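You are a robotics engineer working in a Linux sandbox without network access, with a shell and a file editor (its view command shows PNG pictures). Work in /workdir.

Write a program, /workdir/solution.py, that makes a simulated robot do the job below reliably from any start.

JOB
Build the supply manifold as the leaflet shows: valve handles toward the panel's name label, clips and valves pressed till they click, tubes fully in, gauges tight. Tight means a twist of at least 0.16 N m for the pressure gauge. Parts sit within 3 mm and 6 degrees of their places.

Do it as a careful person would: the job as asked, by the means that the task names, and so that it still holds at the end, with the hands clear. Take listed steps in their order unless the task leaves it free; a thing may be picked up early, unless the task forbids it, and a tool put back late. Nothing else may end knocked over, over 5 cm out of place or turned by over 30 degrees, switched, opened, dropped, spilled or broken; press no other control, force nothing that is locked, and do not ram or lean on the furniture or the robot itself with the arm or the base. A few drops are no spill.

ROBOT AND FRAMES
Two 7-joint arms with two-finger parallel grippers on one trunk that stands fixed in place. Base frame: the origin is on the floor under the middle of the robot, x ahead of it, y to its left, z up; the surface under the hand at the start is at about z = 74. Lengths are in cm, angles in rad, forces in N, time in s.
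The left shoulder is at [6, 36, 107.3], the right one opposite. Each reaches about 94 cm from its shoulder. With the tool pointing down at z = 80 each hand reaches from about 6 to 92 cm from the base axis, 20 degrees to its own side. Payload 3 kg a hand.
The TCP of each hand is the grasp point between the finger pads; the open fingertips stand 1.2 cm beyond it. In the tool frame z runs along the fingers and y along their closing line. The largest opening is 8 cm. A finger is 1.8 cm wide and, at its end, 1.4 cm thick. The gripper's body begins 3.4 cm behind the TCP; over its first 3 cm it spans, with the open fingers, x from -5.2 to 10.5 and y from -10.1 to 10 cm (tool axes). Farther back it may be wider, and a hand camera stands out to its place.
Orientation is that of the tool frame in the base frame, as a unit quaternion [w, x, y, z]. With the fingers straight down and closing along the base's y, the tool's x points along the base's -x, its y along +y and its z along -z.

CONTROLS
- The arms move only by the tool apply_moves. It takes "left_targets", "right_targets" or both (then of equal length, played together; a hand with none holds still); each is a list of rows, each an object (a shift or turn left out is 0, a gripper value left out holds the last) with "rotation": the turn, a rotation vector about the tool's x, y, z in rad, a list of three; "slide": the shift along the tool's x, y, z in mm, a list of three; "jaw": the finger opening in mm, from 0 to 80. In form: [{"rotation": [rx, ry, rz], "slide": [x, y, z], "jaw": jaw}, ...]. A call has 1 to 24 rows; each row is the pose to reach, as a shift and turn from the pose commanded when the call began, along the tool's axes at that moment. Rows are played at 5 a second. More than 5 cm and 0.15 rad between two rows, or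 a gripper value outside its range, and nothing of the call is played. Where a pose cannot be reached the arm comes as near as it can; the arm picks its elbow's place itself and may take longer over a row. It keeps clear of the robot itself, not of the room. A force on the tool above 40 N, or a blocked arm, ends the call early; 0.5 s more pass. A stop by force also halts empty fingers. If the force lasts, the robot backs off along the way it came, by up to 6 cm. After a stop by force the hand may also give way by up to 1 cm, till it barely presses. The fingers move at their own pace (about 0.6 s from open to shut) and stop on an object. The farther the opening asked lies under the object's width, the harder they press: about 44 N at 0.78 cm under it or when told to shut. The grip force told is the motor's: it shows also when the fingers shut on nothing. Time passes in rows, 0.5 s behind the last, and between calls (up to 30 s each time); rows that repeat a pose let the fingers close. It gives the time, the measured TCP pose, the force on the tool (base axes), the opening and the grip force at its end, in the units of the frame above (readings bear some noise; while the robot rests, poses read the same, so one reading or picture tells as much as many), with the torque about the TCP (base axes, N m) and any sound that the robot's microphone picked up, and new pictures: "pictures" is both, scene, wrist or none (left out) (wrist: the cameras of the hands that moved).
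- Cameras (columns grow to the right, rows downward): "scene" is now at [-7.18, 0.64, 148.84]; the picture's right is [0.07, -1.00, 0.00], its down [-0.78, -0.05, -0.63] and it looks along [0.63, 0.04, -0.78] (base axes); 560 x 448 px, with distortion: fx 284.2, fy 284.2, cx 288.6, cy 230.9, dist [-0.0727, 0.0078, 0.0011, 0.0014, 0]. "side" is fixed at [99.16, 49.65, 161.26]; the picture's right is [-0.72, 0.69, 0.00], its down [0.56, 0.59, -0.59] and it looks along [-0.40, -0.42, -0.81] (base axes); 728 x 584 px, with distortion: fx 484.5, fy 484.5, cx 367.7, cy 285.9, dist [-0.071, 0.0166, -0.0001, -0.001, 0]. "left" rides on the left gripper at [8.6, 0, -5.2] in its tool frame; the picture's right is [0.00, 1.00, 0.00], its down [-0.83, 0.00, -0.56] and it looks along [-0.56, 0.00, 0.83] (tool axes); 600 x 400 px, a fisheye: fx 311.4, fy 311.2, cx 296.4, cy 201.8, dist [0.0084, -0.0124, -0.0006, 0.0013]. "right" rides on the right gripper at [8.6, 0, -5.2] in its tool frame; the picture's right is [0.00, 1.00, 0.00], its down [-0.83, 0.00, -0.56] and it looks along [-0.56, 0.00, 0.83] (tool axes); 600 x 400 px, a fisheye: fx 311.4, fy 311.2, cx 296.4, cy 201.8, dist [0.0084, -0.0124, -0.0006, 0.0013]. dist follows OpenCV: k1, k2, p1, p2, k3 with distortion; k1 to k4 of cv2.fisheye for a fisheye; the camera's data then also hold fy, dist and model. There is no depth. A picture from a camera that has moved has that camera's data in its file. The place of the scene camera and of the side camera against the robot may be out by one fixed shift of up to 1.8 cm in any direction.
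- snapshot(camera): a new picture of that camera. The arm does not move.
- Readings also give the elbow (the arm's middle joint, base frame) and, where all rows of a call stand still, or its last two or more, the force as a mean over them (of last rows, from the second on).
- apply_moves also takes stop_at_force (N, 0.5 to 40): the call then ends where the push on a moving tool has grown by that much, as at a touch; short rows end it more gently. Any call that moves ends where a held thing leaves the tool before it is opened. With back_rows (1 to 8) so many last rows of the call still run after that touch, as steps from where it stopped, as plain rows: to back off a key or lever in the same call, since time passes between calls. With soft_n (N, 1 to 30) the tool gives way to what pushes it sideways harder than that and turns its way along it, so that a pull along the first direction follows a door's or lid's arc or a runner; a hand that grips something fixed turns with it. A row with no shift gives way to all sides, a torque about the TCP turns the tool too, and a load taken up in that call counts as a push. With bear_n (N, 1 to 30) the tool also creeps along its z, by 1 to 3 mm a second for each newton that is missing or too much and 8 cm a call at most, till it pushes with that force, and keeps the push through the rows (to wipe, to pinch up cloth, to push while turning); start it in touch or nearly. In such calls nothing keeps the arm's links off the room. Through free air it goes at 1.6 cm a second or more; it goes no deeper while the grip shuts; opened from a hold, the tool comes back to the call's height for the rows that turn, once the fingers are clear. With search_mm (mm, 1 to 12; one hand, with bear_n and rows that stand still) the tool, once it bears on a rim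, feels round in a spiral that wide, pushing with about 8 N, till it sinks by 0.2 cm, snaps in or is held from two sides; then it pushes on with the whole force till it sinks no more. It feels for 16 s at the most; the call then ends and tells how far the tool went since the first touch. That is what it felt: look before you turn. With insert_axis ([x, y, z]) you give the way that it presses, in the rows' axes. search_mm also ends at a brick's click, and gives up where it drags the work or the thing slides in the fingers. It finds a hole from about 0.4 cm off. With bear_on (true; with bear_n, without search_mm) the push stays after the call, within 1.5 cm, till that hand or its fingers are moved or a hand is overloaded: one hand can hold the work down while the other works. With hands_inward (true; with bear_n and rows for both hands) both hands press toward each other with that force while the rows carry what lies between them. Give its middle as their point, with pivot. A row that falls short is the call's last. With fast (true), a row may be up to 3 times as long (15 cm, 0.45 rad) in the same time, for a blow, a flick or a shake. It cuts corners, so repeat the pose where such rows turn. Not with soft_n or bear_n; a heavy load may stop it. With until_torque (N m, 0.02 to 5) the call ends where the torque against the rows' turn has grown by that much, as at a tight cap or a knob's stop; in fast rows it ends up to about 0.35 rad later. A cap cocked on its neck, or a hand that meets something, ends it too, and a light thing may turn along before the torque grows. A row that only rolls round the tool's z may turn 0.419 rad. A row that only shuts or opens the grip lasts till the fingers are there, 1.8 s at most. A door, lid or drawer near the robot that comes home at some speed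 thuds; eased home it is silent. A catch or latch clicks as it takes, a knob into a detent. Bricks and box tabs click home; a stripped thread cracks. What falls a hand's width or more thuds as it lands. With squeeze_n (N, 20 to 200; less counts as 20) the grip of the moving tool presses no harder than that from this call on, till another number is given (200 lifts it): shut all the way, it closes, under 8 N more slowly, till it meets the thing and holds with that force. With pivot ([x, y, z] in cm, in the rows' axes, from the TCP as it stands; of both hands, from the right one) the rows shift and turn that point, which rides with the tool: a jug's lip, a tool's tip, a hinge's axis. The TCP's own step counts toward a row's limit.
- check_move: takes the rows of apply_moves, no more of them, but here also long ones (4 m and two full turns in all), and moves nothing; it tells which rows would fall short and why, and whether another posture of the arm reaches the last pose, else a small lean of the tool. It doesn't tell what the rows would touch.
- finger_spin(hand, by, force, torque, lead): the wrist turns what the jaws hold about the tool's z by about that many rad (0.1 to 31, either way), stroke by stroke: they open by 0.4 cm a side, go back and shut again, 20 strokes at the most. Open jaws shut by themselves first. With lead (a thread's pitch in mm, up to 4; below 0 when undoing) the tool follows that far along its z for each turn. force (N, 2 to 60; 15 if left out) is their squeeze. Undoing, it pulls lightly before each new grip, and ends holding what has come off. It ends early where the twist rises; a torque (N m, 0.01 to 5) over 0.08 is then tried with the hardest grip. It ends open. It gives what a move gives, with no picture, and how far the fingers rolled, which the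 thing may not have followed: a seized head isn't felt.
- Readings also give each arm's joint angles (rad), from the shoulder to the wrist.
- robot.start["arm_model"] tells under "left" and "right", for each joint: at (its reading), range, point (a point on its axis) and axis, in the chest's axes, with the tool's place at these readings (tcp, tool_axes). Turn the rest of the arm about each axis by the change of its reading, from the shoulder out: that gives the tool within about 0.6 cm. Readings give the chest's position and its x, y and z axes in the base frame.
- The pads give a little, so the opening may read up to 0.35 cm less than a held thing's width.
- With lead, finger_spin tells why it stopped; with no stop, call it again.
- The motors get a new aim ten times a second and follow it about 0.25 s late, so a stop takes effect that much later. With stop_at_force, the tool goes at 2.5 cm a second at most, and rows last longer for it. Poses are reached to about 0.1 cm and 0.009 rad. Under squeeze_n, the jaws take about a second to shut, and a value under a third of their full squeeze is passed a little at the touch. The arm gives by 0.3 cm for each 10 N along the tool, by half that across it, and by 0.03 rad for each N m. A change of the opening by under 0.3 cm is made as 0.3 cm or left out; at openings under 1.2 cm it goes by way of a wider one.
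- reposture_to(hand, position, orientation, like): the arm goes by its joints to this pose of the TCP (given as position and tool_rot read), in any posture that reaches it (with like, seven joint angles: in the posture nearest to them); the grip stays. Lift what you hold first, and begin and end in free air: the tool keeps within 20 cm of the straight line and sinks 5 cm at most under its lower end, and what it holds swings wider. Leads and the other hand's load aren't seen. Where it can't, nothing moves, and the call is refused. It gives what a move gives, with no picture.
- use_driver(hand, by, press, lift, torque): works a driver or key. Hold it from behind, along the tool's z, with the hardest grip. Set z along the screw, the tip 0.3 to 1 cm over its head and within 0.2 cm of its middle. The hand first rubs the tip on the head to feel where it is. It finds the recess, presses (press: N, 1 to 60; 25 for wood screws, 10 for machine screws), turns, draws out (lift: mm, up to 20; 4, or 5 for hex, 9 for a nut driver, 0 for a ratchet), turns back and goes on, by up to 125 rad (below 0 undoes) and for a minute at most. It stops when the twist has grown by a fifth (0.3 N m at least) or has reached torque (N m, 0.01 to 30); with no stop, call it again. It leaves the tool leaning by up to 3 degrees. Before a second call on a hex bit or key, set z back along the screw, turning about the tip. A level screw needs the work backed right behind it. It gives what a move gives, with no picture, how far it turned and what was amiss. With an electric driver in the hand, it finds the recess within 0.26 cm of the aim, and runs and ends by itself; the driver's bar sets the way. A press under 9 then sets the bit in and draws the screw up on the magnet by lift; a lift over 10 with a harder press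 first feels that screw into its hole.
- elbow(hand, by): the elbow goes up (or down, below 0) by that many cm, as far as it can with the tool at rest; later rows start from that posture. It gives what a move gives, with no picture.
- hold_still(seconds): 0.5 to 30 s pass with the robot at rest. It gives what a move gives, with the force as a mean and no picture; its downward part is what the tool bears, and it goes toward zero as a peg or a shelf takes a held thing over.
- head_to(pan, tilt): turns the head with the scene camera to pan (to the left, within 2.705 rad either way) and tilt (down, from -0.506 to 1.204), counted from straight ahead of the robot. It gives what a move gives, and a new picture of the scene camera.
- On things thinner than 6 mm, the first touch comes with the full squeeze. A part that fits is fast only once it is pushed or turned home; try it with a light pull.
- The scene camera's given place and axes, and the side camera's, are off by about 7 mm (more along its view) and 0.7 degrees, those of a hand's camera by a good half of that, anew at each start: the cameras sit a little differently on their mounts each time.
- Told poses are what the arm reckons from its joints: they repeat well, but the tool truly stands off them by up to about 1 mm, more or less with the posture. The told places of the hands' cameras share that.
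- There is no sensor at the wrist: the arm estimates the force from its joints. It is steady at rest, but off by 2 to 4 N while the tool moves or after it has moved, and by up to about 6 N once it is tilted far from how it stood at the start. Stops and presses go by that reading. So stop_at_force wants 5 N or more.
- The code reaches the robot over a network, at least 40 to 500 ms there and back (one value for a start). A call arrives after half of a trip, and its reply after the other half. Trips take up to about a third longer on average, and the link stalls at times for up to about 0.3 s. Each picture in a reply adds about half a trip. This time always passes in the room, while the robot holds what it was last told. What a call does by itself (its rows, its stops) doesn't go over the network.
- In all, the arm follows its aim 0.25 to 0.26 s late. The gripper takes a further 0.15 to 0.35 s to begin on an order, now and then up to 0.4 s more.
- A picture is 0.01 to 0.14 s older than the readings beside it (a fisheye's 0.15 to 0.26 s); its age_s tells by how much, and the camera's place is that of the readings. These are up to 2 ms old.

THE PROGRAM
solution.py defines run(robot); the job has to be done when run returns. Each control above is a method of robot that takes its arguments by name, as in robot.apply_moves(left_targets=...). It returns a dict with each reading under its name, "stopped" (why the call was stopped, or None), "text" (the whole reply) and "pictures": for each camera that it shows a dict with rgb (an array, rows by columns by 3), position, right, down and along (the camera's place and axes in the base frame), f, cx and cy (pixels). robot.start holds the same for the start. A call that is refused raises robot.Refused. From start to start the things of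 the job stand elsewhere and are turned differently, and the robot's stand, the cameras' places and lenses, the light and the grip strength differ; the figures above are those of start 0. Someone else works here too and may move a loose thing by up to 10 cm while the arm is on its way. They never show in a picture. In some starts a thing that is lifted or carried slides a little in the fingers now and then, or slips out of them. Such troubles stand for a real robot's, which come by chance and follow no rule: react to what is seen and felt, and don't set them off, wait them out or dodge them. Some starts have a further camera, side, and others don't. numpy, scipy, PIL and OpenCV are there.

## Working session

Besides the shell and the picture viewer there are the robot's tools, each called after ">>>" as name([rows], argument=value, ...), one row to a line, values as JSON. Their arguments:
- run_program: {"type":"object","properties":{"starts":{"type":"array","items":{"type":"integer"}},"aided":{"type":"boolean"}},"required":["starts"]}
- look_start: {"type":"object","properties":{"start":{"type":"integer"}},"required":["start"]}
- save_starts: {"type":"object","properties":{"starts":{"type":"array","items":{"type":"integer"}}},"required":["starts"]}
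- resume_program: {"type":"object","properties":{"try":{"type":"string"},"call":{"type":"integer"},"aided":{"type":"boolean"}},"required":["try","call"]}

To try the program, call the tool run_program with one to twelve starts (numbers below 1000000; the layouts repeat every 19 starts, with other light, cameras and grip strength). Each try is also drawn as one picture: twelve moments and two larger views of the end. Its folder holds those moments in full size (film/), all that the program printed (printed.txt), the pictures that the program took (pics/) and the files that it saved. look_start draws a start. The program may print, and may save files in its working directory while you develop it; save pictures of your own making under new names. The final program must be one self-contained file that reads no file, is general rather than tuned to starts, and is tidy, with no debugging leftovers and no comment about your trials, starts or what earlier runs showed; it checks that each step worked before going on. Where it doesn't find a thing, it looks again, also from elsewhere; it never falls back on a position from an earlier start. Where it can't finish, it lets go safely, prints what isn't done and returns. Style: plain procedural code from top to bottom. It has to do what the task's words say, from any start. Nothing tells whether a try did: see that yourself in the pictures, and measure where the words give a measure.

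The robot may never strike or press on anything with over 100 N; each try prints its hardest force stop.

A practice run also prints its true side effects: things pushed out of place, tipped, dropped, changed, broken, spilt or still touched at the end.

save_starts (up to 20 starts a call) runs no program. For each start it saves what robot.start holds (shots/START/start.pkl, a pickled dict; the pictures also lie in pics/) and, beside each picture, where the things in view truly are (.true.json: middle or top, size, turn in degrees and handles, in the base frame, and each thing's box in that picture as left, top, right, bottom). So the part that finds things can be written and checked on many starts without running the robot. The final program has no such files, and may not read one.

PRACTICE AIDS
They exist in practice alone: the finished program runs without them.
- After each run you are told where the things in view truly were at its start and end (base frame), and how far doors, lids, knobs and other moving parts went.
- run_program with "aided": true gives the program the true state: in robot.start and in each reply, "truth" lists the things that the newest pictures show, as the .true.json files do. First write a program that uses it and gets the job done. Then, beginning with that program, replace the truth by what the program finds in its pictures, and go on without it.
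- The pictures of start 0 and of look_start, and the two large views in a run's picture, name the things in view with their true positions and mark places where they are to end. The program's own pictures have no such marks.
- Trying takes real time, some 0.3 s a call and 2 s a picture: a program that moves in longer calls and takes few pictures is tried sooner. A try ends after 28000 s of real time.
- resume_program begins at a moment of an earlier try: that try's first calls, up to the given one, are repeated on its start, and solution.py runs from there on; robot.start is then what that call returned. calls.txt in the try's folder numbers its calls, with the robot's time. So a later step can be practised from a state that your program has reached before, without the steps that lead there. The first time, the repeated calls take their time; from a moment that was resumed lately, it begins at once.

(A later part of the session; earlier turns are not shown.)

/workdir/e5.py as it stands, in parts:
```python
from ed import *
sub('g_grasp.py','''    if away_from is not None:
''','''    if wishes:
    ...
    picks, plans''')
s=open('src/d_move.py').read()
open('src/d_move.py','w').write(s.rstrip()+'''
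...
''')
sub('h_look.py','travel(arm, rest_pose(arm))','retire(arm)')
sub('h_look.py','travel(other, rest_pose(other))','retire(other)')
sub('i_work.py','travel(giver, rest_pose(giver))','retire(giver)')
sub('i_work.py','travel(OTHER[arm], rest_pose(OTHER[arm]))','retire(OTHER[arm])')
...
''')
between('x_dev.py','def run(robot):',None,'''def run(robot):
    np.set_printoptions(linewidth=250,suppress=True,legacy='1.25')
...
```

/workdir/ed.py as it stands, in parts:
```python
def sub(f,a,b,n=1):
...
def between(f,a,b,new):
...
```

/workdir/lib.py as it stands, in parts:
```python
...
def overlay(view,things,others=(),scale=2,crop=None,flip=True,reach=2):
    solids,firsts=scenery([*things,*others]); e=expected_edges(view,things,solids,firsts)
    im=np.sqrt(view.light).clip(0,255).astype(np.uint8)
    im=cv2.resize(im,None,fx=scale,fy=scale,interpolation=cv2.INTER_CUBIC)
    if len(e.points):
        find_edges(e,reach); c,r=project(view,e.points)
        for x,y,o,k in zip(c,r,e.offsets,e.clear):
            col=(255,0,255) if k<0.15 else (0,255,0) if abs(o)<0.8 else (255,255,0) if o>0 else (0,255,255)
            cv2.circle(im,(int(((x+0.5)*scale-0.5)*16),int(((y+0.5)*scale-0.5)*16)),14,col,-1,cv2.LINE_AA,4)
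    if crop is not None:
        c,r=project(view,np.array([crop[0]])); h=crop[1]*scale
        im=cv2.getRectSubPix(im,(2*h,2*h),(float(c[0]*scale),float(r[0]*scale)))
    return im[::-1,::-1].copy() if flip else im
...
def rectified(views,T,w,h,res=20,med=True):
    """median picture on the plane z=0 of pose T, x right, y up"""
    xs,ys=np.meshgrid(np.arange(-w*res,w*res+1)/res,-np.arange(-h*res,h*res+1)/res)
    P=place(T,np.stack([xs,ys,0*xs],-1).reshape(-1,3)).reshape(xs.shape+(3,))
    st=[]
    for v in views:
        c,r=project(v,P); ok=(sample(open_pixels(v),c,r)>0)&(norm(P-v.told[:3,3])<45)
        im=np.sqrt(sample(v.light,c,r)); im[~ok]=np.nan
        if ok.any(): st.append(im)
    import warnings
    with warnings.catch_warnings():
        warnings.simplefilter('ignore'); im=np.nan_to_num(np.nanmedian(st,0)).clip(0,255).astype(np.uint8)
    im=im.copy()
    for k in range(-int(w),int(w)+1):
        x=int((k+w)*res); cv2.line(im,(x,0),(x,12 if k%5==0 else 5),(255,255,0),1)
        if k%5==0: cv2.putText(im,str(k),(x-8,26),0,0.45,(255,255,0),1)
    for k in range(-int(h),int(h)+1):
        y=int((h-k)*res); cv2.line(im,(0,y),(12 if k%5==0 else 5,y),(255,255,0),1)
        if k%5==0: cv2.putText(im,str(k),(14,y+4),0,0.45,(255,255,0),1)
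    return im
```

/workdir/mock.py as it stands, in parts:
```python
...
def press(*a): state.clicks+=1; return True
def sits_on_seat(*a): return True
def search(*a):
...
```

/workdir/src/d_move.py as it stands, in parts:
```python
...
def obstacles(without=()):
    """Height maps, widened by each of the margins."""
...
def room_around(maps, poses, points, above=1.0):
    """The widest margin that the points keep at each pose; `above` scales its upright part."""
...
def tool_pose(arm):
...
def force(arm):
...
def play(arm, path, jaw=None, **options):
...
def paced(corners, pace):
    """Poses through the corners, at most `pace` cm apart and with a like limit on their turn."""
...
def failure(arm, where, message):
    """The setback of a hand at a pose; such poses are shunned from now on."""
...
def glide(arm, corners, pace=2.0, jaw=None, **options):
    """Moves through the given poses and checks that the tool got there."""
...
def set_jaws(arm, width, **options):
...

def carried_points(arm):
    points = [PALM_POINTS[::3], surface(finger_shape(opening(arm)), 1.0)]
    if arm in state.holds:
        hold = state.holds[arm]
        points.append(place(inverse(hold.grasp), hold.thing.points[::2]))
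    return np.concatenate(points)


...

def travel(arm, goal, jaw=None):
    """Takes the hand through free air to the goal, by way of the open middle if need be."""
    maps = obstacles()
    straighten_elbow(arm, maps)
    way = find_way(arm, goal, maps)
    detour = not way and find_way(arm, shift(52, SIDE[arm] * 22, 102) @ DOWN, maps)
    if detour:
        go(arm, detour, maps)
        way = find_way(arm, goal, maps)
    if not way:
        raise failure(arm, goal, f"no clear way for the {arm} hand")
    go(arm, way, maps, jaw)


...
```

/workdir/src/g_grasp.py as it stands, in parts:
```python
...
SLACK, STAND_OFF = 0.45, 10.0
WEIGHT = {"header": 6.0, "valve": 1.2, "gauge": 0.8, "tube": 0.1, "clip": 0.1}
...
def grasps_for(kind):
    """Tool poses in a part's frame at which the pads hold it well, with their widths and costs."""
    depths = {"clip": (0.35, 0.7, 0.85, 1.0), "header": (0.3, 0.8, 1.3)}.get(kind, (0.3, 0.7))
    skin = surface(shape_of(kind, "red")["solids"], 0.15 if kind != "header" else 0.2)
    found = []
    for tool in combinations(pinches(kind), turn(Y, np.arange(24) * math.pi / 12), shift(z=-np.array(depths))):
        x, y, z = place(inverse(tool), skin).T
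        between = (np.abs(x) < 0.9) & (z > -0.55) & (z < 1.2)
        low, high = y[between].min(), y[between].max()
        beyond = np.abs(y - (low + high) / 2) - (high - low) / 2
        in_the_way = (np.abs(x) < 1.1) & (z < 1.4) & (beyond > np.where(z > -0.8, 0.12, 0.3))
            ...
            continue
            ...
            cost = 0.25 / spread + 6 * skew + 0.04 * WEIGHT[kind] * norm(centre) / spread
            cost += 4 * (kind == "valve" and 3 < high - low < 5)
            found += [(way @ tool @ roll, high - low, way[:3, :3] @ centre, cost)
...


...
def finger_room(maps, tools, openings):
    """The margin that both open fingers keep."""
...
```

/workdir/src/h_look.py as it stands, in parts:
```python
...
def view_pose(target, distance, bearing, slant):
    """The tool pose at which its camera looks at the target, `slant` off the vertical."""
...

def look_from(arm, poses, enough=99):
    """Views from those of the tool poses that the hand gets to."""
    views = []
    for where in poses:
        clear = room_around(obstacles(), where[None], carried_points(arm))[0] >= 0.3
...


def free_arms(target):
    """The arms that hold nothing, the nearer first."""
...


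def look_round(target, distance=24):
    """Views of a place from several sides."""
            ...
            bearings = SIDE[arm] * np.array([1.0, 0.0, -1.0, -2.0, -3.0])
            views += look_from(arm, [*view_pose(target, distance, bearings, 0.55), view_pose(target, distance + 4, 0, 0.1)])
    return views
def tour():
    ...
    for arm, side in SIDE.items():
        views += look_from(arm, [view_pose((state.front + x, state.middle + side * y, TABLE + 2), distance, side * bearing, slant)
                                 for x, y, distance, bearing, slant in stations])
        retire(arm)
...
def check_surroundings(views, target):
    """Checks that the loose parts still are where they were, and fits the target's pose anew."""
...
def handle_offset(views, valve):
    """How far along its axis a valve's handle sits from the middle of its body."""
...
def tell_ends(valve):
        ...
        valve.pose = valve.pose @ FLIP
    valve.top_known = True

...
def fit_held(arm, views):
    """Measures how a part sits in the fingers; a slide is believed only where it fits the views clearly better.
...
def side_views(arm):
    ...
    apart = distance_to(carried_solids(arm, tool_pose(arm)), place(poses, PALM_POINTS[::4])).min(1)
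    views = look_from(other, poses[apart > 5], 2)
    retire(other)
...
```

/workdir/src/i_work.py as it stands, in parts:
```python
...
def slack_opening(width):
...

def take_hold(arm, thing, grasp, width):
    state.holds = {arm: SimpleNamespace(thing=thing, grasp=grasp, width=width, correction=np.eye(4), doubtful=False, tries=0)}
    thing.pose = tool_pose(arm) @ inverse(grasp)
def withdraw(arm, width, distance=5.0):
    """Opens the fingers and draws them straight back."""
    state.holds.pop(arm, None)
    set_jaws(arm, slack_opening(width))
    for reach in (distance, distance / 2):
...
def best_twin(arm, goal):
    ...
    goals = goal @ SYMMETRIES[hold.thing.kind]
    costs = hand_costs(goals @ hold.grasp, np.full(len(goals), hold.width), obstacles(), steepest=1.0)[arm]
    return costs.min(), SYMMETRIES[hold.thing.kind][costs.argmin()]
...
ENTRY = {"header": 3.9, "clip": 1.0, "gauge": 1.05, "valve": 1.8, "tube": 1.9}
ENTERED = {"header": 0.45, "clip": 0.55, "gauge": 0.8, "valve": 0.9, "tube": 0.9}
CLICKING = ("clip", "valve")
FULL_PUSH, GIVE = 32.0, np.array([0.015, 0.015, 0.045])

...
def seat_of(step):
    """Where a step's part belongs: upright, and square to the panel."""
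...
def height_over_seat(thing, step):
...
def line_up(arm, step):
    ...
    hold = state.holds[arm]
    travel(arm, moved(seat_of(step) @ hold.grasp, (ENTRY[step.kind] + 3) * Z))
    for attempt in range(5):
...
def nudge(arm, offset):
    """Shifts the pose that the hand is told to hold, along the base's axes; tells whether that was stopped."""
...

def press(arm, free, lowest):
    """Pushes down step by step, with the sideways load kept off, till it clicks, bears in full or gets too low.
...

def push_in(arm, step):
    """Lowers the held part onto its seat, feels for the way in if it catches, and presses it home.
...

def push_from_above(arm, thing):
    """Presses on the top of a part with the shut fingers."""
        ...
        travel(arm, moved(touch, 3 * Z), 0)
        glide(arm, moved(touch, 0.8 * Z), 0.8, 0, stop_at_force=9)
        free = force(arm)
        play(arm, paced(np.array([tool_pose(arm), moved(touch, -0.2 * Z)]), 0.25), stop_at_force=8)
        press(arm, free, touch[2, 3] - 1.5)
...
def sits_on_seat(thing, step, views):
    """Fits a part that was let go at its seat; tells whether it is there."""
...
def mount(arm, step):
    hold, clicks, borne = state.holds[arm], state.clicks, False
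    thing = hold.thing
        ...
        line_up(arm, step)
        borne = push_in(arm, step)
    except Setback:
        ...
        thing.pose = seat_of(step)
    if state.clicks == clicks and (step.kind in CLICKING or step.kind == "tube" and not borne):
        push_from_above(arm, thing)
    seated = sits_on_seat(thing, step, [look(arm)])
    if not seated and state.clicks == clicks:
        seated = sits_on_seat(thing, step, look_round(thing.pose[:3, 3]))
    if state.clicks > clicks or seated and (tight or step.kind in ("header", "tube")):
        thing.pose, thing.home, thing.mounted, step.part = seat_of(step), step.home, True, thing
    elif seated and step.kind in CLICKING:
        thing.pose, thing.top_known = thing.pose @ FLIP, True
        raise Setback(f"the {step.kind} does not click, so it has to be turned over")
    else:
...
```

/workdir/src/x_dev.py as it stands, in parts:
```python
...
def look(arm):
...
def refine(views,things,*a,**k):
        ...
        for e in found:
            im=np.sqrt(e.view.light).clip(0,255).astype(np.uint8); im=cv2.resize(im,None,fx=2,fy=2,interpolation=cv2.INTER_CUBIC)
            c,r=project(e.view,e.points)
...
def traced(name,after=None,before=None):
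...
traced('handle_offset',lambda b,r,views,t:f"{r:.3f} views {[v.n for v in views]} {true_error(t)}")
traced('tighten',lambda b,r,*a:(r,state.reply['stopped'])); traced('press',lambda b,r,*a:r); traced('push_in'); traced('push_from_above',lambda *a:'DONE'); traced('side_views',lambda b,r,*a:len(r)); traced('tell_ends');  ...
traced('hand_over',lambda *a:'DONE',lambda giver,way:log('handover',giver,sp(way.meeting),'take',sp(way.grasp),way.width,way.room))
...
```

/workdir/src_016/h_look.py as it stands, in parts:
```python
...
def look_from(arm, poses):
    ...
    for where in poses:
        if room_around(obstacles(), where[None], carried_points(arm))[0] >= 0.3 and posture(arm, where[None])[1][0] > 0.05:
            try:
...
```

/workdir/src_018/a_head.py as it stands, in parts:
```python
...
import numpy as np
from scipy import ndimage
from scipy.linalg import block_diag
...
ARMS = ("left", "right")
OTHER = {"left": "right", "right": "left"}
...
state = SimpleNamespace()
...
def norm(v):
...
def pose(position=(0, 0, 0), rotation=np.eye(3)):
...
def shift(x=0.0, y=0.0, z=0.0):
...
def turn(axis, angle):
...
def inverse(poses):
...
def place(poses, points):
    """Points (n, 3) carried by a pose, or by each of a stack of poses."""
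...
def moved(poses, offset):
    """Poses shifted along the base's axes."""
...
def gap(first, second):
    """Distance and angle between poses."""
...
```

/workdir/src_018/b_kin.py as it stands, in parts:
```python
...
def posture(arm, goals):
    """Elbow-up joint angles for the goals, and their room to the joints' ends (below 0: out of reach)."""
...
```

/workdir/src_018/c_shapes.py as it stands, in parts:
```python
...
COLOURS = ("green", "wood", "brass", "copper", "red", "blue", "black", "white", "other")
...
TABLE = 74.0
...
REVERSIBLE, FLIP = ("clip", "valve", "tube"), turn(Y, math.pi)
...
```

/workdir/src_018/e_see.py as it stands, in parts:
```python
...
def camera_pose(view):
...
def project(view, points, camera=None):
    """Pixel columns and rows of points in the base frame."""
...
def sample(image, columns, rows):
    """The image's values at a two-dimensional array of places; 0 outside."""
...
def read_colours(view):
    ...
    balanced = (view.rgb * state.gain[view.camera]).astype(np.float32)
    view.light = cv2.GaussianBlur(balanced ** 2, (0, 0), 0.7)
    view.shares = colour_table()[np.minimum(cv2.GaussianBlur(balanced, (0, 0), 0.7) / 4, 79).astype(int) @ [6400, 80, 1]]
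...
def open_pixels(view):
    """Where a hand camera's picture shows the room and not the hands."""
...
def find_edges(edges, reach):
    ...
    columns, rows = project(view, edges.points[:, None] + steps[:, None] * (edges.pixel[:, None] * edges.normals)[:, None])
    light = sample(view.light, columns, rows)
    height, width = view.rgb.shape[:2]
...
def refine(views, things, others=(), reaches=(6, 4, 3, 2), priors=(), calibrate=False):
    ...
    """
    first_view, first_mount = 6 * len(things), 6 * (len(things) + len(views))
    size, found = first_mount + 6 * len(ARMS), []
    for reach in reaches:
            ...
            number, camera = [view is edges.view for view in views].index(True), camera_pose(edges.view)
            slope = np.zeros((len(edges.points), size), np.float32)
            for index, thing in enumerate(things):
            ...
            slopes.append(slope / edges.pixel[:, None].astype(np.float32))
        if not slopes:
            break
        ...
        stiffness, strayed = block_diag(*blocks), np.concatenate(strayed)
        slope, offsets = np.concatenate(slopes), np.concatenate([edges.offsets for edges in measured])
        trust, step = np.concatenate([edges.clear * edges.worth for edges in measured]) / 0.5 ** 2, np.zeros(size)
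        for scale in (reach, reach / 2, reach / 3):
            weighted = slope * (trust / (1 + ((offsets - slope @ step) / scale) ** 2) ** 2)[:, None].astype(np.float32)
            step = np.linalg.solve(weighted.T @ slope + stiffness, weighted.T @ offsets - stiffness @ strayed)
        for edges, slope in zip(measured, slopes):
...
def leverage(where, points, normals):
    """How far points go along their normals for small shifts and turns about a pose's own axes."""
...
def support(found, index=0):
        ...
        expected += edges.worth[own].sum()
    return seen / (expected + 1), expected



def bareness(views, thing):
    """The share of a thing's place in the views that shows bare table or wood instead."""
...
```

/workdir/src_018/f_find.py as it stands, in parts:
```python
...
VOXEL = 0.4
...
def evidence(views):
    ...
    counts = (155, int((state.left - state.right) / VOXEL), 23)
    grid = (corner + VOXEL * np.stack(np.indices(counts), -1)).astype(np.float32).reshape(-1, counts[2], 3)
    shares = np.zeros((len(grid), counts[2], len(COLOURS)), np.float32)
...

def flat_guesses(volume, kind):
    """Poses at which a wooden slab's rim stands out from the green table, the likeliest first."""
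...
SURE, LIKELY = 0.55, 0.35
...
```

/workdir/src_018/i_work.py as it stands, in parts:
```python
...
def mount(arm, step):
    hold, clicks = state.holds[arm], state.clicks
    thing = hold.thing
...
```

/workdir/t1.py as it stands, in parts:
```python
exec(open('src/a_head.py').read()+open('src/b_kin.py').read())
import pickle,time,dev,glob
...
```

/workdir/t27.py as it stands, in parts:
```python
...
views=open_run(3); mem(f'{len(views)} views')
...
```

View /workdir/v/a.png

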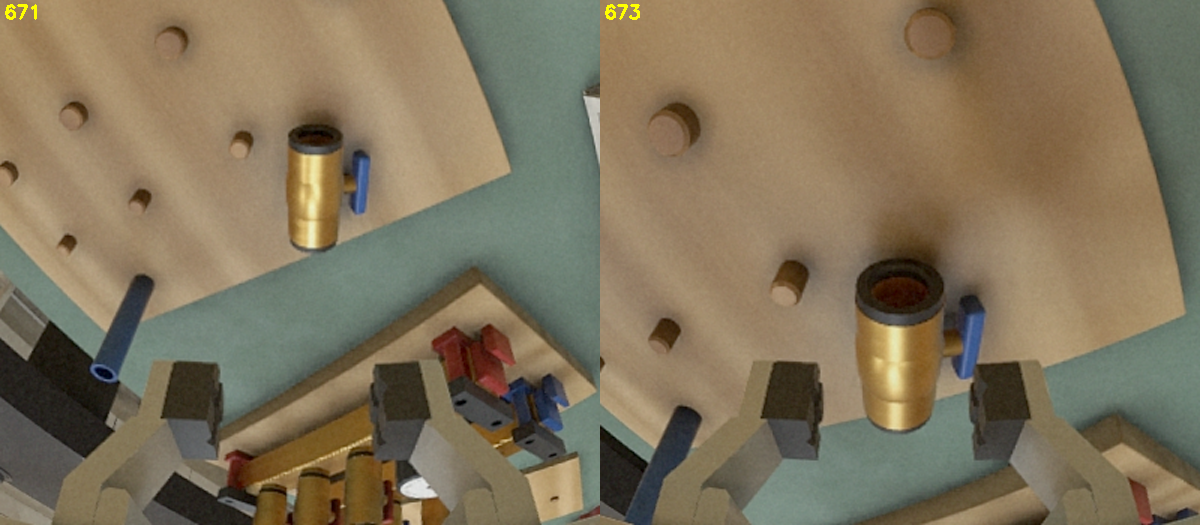

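```bash
cd /workdir; export OMP_NUM_THREADS=1 OPENBLAS_NUM_THREADS=1; cp -r src src_019; cat > e6.py <<'EOF'
from ed import *
sub('a_head.py','from scipy import ndimage','from scipy import ndimage, sparse')
between('e_see.py','''            slope = np.zeros((len(edges.points), size), np.float32)''','''        if not slopes:''','''            own, shake = np.zeros((len(edges.points), 6)), -leverage(camera, edges.points, edges.normals)
            for index, thing in enumerate(things):
                its = edges.which == index
                own[its] = leverage(thing.pose, edges.points[its], edges.normals[its])
            values = np.concatenate([own, shake, shake * calibrate], 1) / edges.pixel[:, None]
            starts = np.broadcast_arrays(edges.which, first_view + number, first_mount + ARMS.index(edges.view.camera))
            columns = 6 * np.stack(starts, 1)[..., None] + np.arange(6)
            slopes.append(sparse.csr_matrix((values.ravel(), columns.ravel(), 18 * np.arange(len(own) + 1)), (len(own), size)))
''')
sub('e_see.py','''    first_view, first_mount = 6 * len(things), 6 * (len(things) + len(views))
    size, found = first_mount + 6 * len(ARMS), []''','''    first_view, first_mount = len(things), len(things) + len(views)
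    size, found = 6 * (first_mount + len(ARMS)), []''')
sub('e_see.py','np.concatenate(slopes), np','sparse.vstack(slopes, "csr"), np')
sub('e_see.py','''            weighted = slope * (trust / (1 + ((offsets - slope @ step) / scale) ** 2) ** 2)[:, None].astype(np.float32)
            step = np.linalg.solve(weighted.T @ slope + stiffness, weighted.T @ offsets - stiffness @ strayed)''','''            weighted = (sparse.diags(trust / (1 + ((offsets - slope @ step) / scale) ** 2) ** 2) @ slope).T
            step = np.linalg.solve((weighted @ slope).toarray() + stiffness, weighted @ offsets - stiffness @ strayed)''')
sub('e_see.py','return seen / (expected + 1), expected\n\n\n\n','return seen / (expected + 1), expected\n\n\n')
sub('e_see.py','view.light = cv2.GaussianBlur(balanced ** 2, (0, 0), 0.7)','view.light = np.minimum(cv2.GaussianBlur(balanced ** 2, (0, 0), 0.7) / 2, 65535).astype(np.uint16)')
sub('e_see.py','light = sample(view.light, columns, rows)','light = np.float32(2) * sample(view.light, columns, rows)')
between('f_find.py','    grid = (corner + VOXEL * np.stack','def flat_guesses','''    grid = (np.float32(corner) + VOXEL * np.stack(np.indices(counts, np.float32), -1)).reshape(-1, counts[2], 3)
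    shares = np.zeros((len(COLOURS), len(grid), counts[2]), np.float32)
    for view in views:
        distance = norm(grid[:, 5] - camera_pose(view)[:3, 3])
        free = open_pixels(view)
        near = np.nonzero((distance < 58) & (sample(free, *project(view, grid[:, 5].reshape(counts[:2] + (3,)))).ravel() > 0))[0]
        shown = view.shares * free[..., None]
        for part in np.array_split(near, 8) if len(near) > 8 else ():
            weight = (30 / np.maximum(distance[part], 25)).astype(np.float32) ** 2
            shares[:, part] += np.moveaxis(sample(shown, *project(view, grid[part])), -1, 0) * weight[:, None]
    seen = shares.sum(0) / 255
    shares /= 255 * (seen + 0.1)
    return SimpleNamespace(corner=corner, shares=shares.reshape(-1, *counts), seen=seen.reshape(counts))


''')
sub('x_dev.py','np.sqrt(e.view.light)','np.sqrt(2.0*e.view.light)')
# header droop
sub('g_grasp.py','''            cost += 4 * (kind == "valve" and 3 < high - low < 5)''','''            cost += 4 * (kind == "valve" and 3 < high - low < 5) + 1.5 * (kind == "header") * max(abs(centre[0]) - 3, 0)''')
sub('d_move.py','''def carried_points(arm):
    points''','''def carried_points(arm):
    """Points on a hand and on its load, which may swing in the fingers, the more so the longer its lever."""
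    points''')
sub('d_move.py','''        points.append(place(inverse(hold.grasp), hold.thing.points[::2]))''','''        sway = 0.1 + 0.012 * WEIGHT[hold.thing.kind] * norm(hold.grasp[:3, 3])
        points += list(place(turn(Y, sway * np.array([0, 1, -1])) @ inverse(hold.grasp), hold.thing.points[::3]))''')
sub('i_work.py','(ENTRY[step.kind] + 3) * Z))','(ENTRY[step.kind] + max(3, 0.6 * hold.thing.size)) * Z))')
# release
sub('i_work.py','''    state.holds.pop(arm, None)
    set_jaws(arm, slack_opening(width))''','''    cramped = arm in state.holds and finger_room(obstacles(), tool_pose(arm)[None], np.array([width + 2 * SLACK]))[0] == 0
    state.holds.pop(arm, None)
    set_jaws(arm, width + SLACK if cramped else slack_opening(width))''')
sub('i_work.py','np.full(len(goals), hold.width), obstacles(), steepest=1.0)[arm]','np.full(len(goals), hold.width - SLACK), obstacles(), steepest=1.0)[arm]')
# pressing
between('i_work.py','def press(arm, free, lowest):','def push_from_above','''def press(arm, free, lowest, full=FULL_PUSH):
    """Pushes down step by step, with the sideways load kept off, till it clicks, bears in full or gets too low.

    `free` is the hand's force reading in the air.
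    """
    clicks, borne = state.clicks, 0
    for _ in range(12):
        push = force(arm) - free
        borne += push[2] > full - 3
        if state.clicks > clicks or borne > 1 or tool_pose(arm)[2, 3] < lowest:
            break
        borne += 2 * nudge(arm, (push - min(push[2] + 8, full) * Z) * GIVE)


def ease_off(arm, free):
    """Takes the push off the hand."""
    pressed = tool_pose(arm)[2, 3]
    for _ in range(4):
        if norm(force(arm) - free) > 4.5 and tool_pose(arm)[2, 3] < pressed + 0.08:
            nudge(arm, (force(arm) - free) * GIVE * 0.8)


def push_in(arm, step):
    """Lowers the held part onto its seat, feels for the way in if it catches, and presses it home."""
    hold, free, clicks = state.holds[arm], force(arm), state.clicks
    thing = hold.thing
    seated = moved(tool_pose(arm), -height_over_seat(thing, step) * Z)
    play(arm, paced(np.array([tool_pose(arm), moved(seated, -0.1 * Z)]), 0.3), stop_at_force=8)
    if height_over_seat(thing, step) > ENTERED[step.kind]:
        play(arm, [tool_pose(arm)] * 15, bear_n=10, search_mm=4, insert_axis=(-tool_pose(arm)[2, :3]).tolist())
    if step.kind in REVERSIBLE and height_over_seat(thing, step) < ENTERED[step.kind] and state.clicks == clicks:
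        press(arm, free, seated[2, 3] - 0.5, FULL_PUSH if step.kind in CLICKING else TUBE_PUSH)
    lowest = tool_pose(arm)[2, 3]
    ease_off(arm, free)
    hold.grasp = shift(z=min(height_over_seat(thing, step) + 0.1, 0)) @ hold.grasp
    fit_held(arm, [look(arm)])
    if state.clicks == clicks and height_over_seat(thing, step) + lowest - tool_pose(arm)[2, 3] > ENTERED[step.kind] + 0.05:
        raise failure(arm, tool_pose(arm), f"the {step.kind} did not go in")


''')
sub('i_work.py','FULL_PUSH, GIVE = 32.0, np','FULL_PUSH, TUBE_PUSH, GIVE = 32.0, 24.0, np')
sub('i_work.py','hold, clicks, borne = state.holds[arm], state.clicks, False','hold, clicks = state.holds[arm], state.clicks')
sub('i_work.py','borne = push_in(arm, step)','push_in(arm, step)')
between('i_work.py','''    if state.clicks == clicks and (step.kind in CLICKING or''','''    if state.clicks > clicks or seated and''','''    seated = sits_on_seat(thing, step, [look(arm)])
    if state.clicks == clicks and not seated:
        seated = sits_on_seat(thing, step, look_round(thing.pose[:3, 3]))
    entered = thing.support > LIKELY and gap(seat_of(step), thing.pose)[0] < ENTERED[step.kind]
    if state.clicks == clicks and entered and (step.kind in CLICKING or step.kind == "tube" and not seated):
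        push_from_above(arm, thing)
        seated = entered if step.kind in CLICKING else sits_on_seat(thing, step, look_round(thing.pose[:3, 3]))
''')
sub('i_work.py','''        glide(arm, moved(touch, 0.8 * Z), 0.8, 0, stop_at_force=9)
''','')
sub('i_work.py','moved(touch, -0.2 * Z)]), 0.25), stop_at_force=8)','moved(touch, -0.6 * Z)]), 0.25), stop_at_force=8)')
# views
between('h_look.py','def look_from(','def free_arms','''def views_from(arm, poses):
    """Views, one by one, from those of the tool poses that the hand gets to."""
    for where in poses:
        maps = obstacles()
        if room_around(maps, where[None], carried_points(arm))[0] >= 0.3 and posture(arm, where[None])[1][0] > 0.05:
            try:
                travel(arm, where, detours=OTHER[arm] not in state.holds)
            except Setback:
                continue
            yield look(arm)


''')
sub('h_look.py','views += look_from(arm, [*view_pose(target, distance, bearings, 0.55), view','views += views_from(arm, [*view_pose(target, distance, bearings, 0.55), view')
sub('h_look.py','''views += look_from(arm, [view_pose((state.front + x, state.middle + side * y, TABLE + 2), distance, side * bearing, slant)
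''','''views += views_from(arm, [view_pose((state.front + x, state.middle + side * y, TABLE + 2), distance, side * bearing, slant)
 ''')
sub('h_look.py','views = look_from(other, poses[apart > 5], 2)','views = list(itertools.islice(views_from(other, poses[apart > 5]), 2))')
between('h_look.py','''    views = []
    for arm in free_arms(valve.pose[:3, 3]):''','''    valve.top_known = True''','''    views, offset = [], 0
    for view in itertools.chain(*(views_from(arm, poses) for arm in free_arms(valve.pose[:3, 3]))):
        views.append(view)
        check_surroundings(views, valve)
        offset = handle_offset(views, valve)
        if len(views) > 4 or len(views) > 1 and abs(offset) > 0.025:
            break
    if offset > 0:
        valve.pose = valve.pose @ FLIP
''')
sub('h_look.py','''        maps = obstacles()
        if room_around(maps, where''','''        if room_around(obstacles(), where''')
sub('d_move.py','def travel(arm, goal, jaw=None):','def travel(arm, goal, jaw=None, detours=True):')
sub('d_move.py','detour = not way and find_way','detour = detours and not way and find_way')
EOF
python3 e6.py; sed -i 's/np.sqrt(view.light)/np.sqrt(2.0*view.light)/; s/np.sqrt(sample(v.light,c,r))/np.sqrt(2.0*sample(v.light,c,r))/' lib.py; python3 t27.py; grep -n 'light' src/*.py | cut -c1-140
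```

```text
lib 86 86 0.4 | table 173 127 0.9 | 30 views 378 378 2.0 | leaflet 379 379 2.2 | vol 380 380 3.7 | panel 383 384 4.9 | cal 384 384 5.9 | vol 384 384 7.4 | (9, 155, 347, 23) 1192417.9 board 384 384 8.4 | header 385 385 15.1 | tube 385 385 16.4 | gauge 385 385 20.0 | valve 385 385 23.9 | clip 385 385 24.8 | all 385 385 26.9 | 24
src/e_see.py:52:    """Colours as brightness and two tints, scaled so that 1 is a slight difference."""
src/e_see.py:76:    """Gives a view its balanced light and its materials' shares."""
src/e_see.py:78:    view.light = np.minimum(cv2.GaussianBlur(balanced ** 2, (0, 0), 0.7) / 2, 65535).astype(np.uint16)
src/e_see.py:176:    light = np.float32(2) * sample(view.light, columns, rows)
src/e_see.py:186:    change = norm(light[:, 3:-1] - light[:, 1:-3])
src/e_see.py:187:    peak, contrast = change[:, 1:-1], change[:, 1:-1] / np.sqrt(4 * light[:, 3:-3].mean(2) + 100)
src/f_find.py:7:    red, green, _ = np.moveaxis(sample(cv2.blur(view.light, (3, 3)), *spots), -1, 0)
src/x_dev.py:39:def light(things): return [{k:v for k,v in vars(t).items() if k not in ('solids','size','spacing','rims','dense','points')} 
src/x_dev.py:45:        pickle.dump(dict(n=v.n,arm=arm,hands=v.hands,loads=[([t is l for t in state.things].index(True),s) for l,s in v.load
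src/x_dev.py:53:            im=np.sqrt(2.0*e.view.light).clip(0,255).astype(np.uint8); im=cv2.resize(im,None,fx=2,fy=2,interpolation=cv2.INT
src/x_dev.py:86:    d.update(things=light(state.things),panel=idx(state.panel),parts=[idx(s.part) for s in state.steps],ground=cv2.imencode(
```

```bash
cd /workdir; export OMP_NUM_THREADS=1 OPENBLAS_NUM_THREADS=1; python3 - <<'EOF'
from ed import *
sub('i_work.py','''    hold.grasp = shift(z=min(height_over_seat(thing, step) + 0.1, 0)) @ hold.grasp
''','''    take_hold(arm, thing, shift(z=min(height_over_seat(thing, step) + 0.1, 0)) @ hold.grasp, hold.width, hold.tries)
''')
sub('i_work.py','''def take_hold(arm, thing, grasp, width):
    state.holds = {arm: SimpleNamespace(thing=thing, grasp=grasp, width=width, correction=np.eye(4), doubtful=False, tries=0)}''','''def take_hold(arm, thing, grasp, width, tries=0):
    state.holds = {arm: SimpleNamespace(thing=thing, grasp=grasp, width=width, correction=np.eye(4), doubtful=False, tries=tries)}''')
# keep it simple: no new hold, just the shifted grasp
sub('i_work.py','''    take_hold(arm, thing, shift(z=min(height_over_seat(thing, step) + 0.1, 0)) @ hold.grasp, hold.width, hold.tries)
''','''    slid = shift(z=max(-0.1 - height_over_seat(thing, step), 0))
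    thing.pose, hold.grasp = thing.pose @ slid, inverse(slid) @ hold.grasp
''')
sub('i_work.py','def take_hold(arm, thing, grasp, width, tries=0):','def take_hold(arm, thing, grasp, width):')
sub('i_work.py','tries=tries)}','tries=0)}')
sub('x_dev.py',"traced('press',lambda b,r,*a:r); ","")
EOF
sed -i 's/^def press(\*a): .*/def press(*a): state.clicks+=1/; s/^def sits_on_seat(\*a): return True/def sits_on_seat(t,*a): t.support=1; return True/' mock.py
(NOTOUR=1 python3 mock.py 1 0 > a.txt 2>&1 & NOTOUR=1 python3 mock.py 2 4 > b.txt 2>&1; wait); cat a.txt b.txt; python3 build.py
```

```text
1 67s t848 rep17/3 wall6.5 ap4.2 room0.10 hR7/0 cR8/0>(49,14) tL12/15>(49,48) vR13/5>(46,-50) cL8/30h2.6 vL6/18h2.2 vL9/32h1.5 vR8/16h1.6
0 67s t1038 rep38/7 wall6.3 ap4.9 room0.05 hL10/15h2.4 vL6/16h2.2 tL10/15>(48,46) vL10/16>(62,49) vL6/16h2.1 tR11/15>(48,-47) vL7/7h1.7 vL7/15h1.9 vR8/16h1.8 tR10/0>(48,22) tL11/0>(63,25) vR8/15h1.6
2 66s t772 rep21/2 wall4.9 ap4.1 room0.05 hL5/29 hR8/0 vL6/31h2.3 vL7/17h2.5 vL10/24h1.4 vL11/24h1.4
4 40s t891 rep29/12 wall8.6 ap4.8 room0.19 hR8/0 cR7/15>(57,-11) gR6/15>(57,-11) vL6/15h3.6 vL7/16h1.9 vL7/16h1.9 vL5/30 vR6/13h3.6
2480 lines
```

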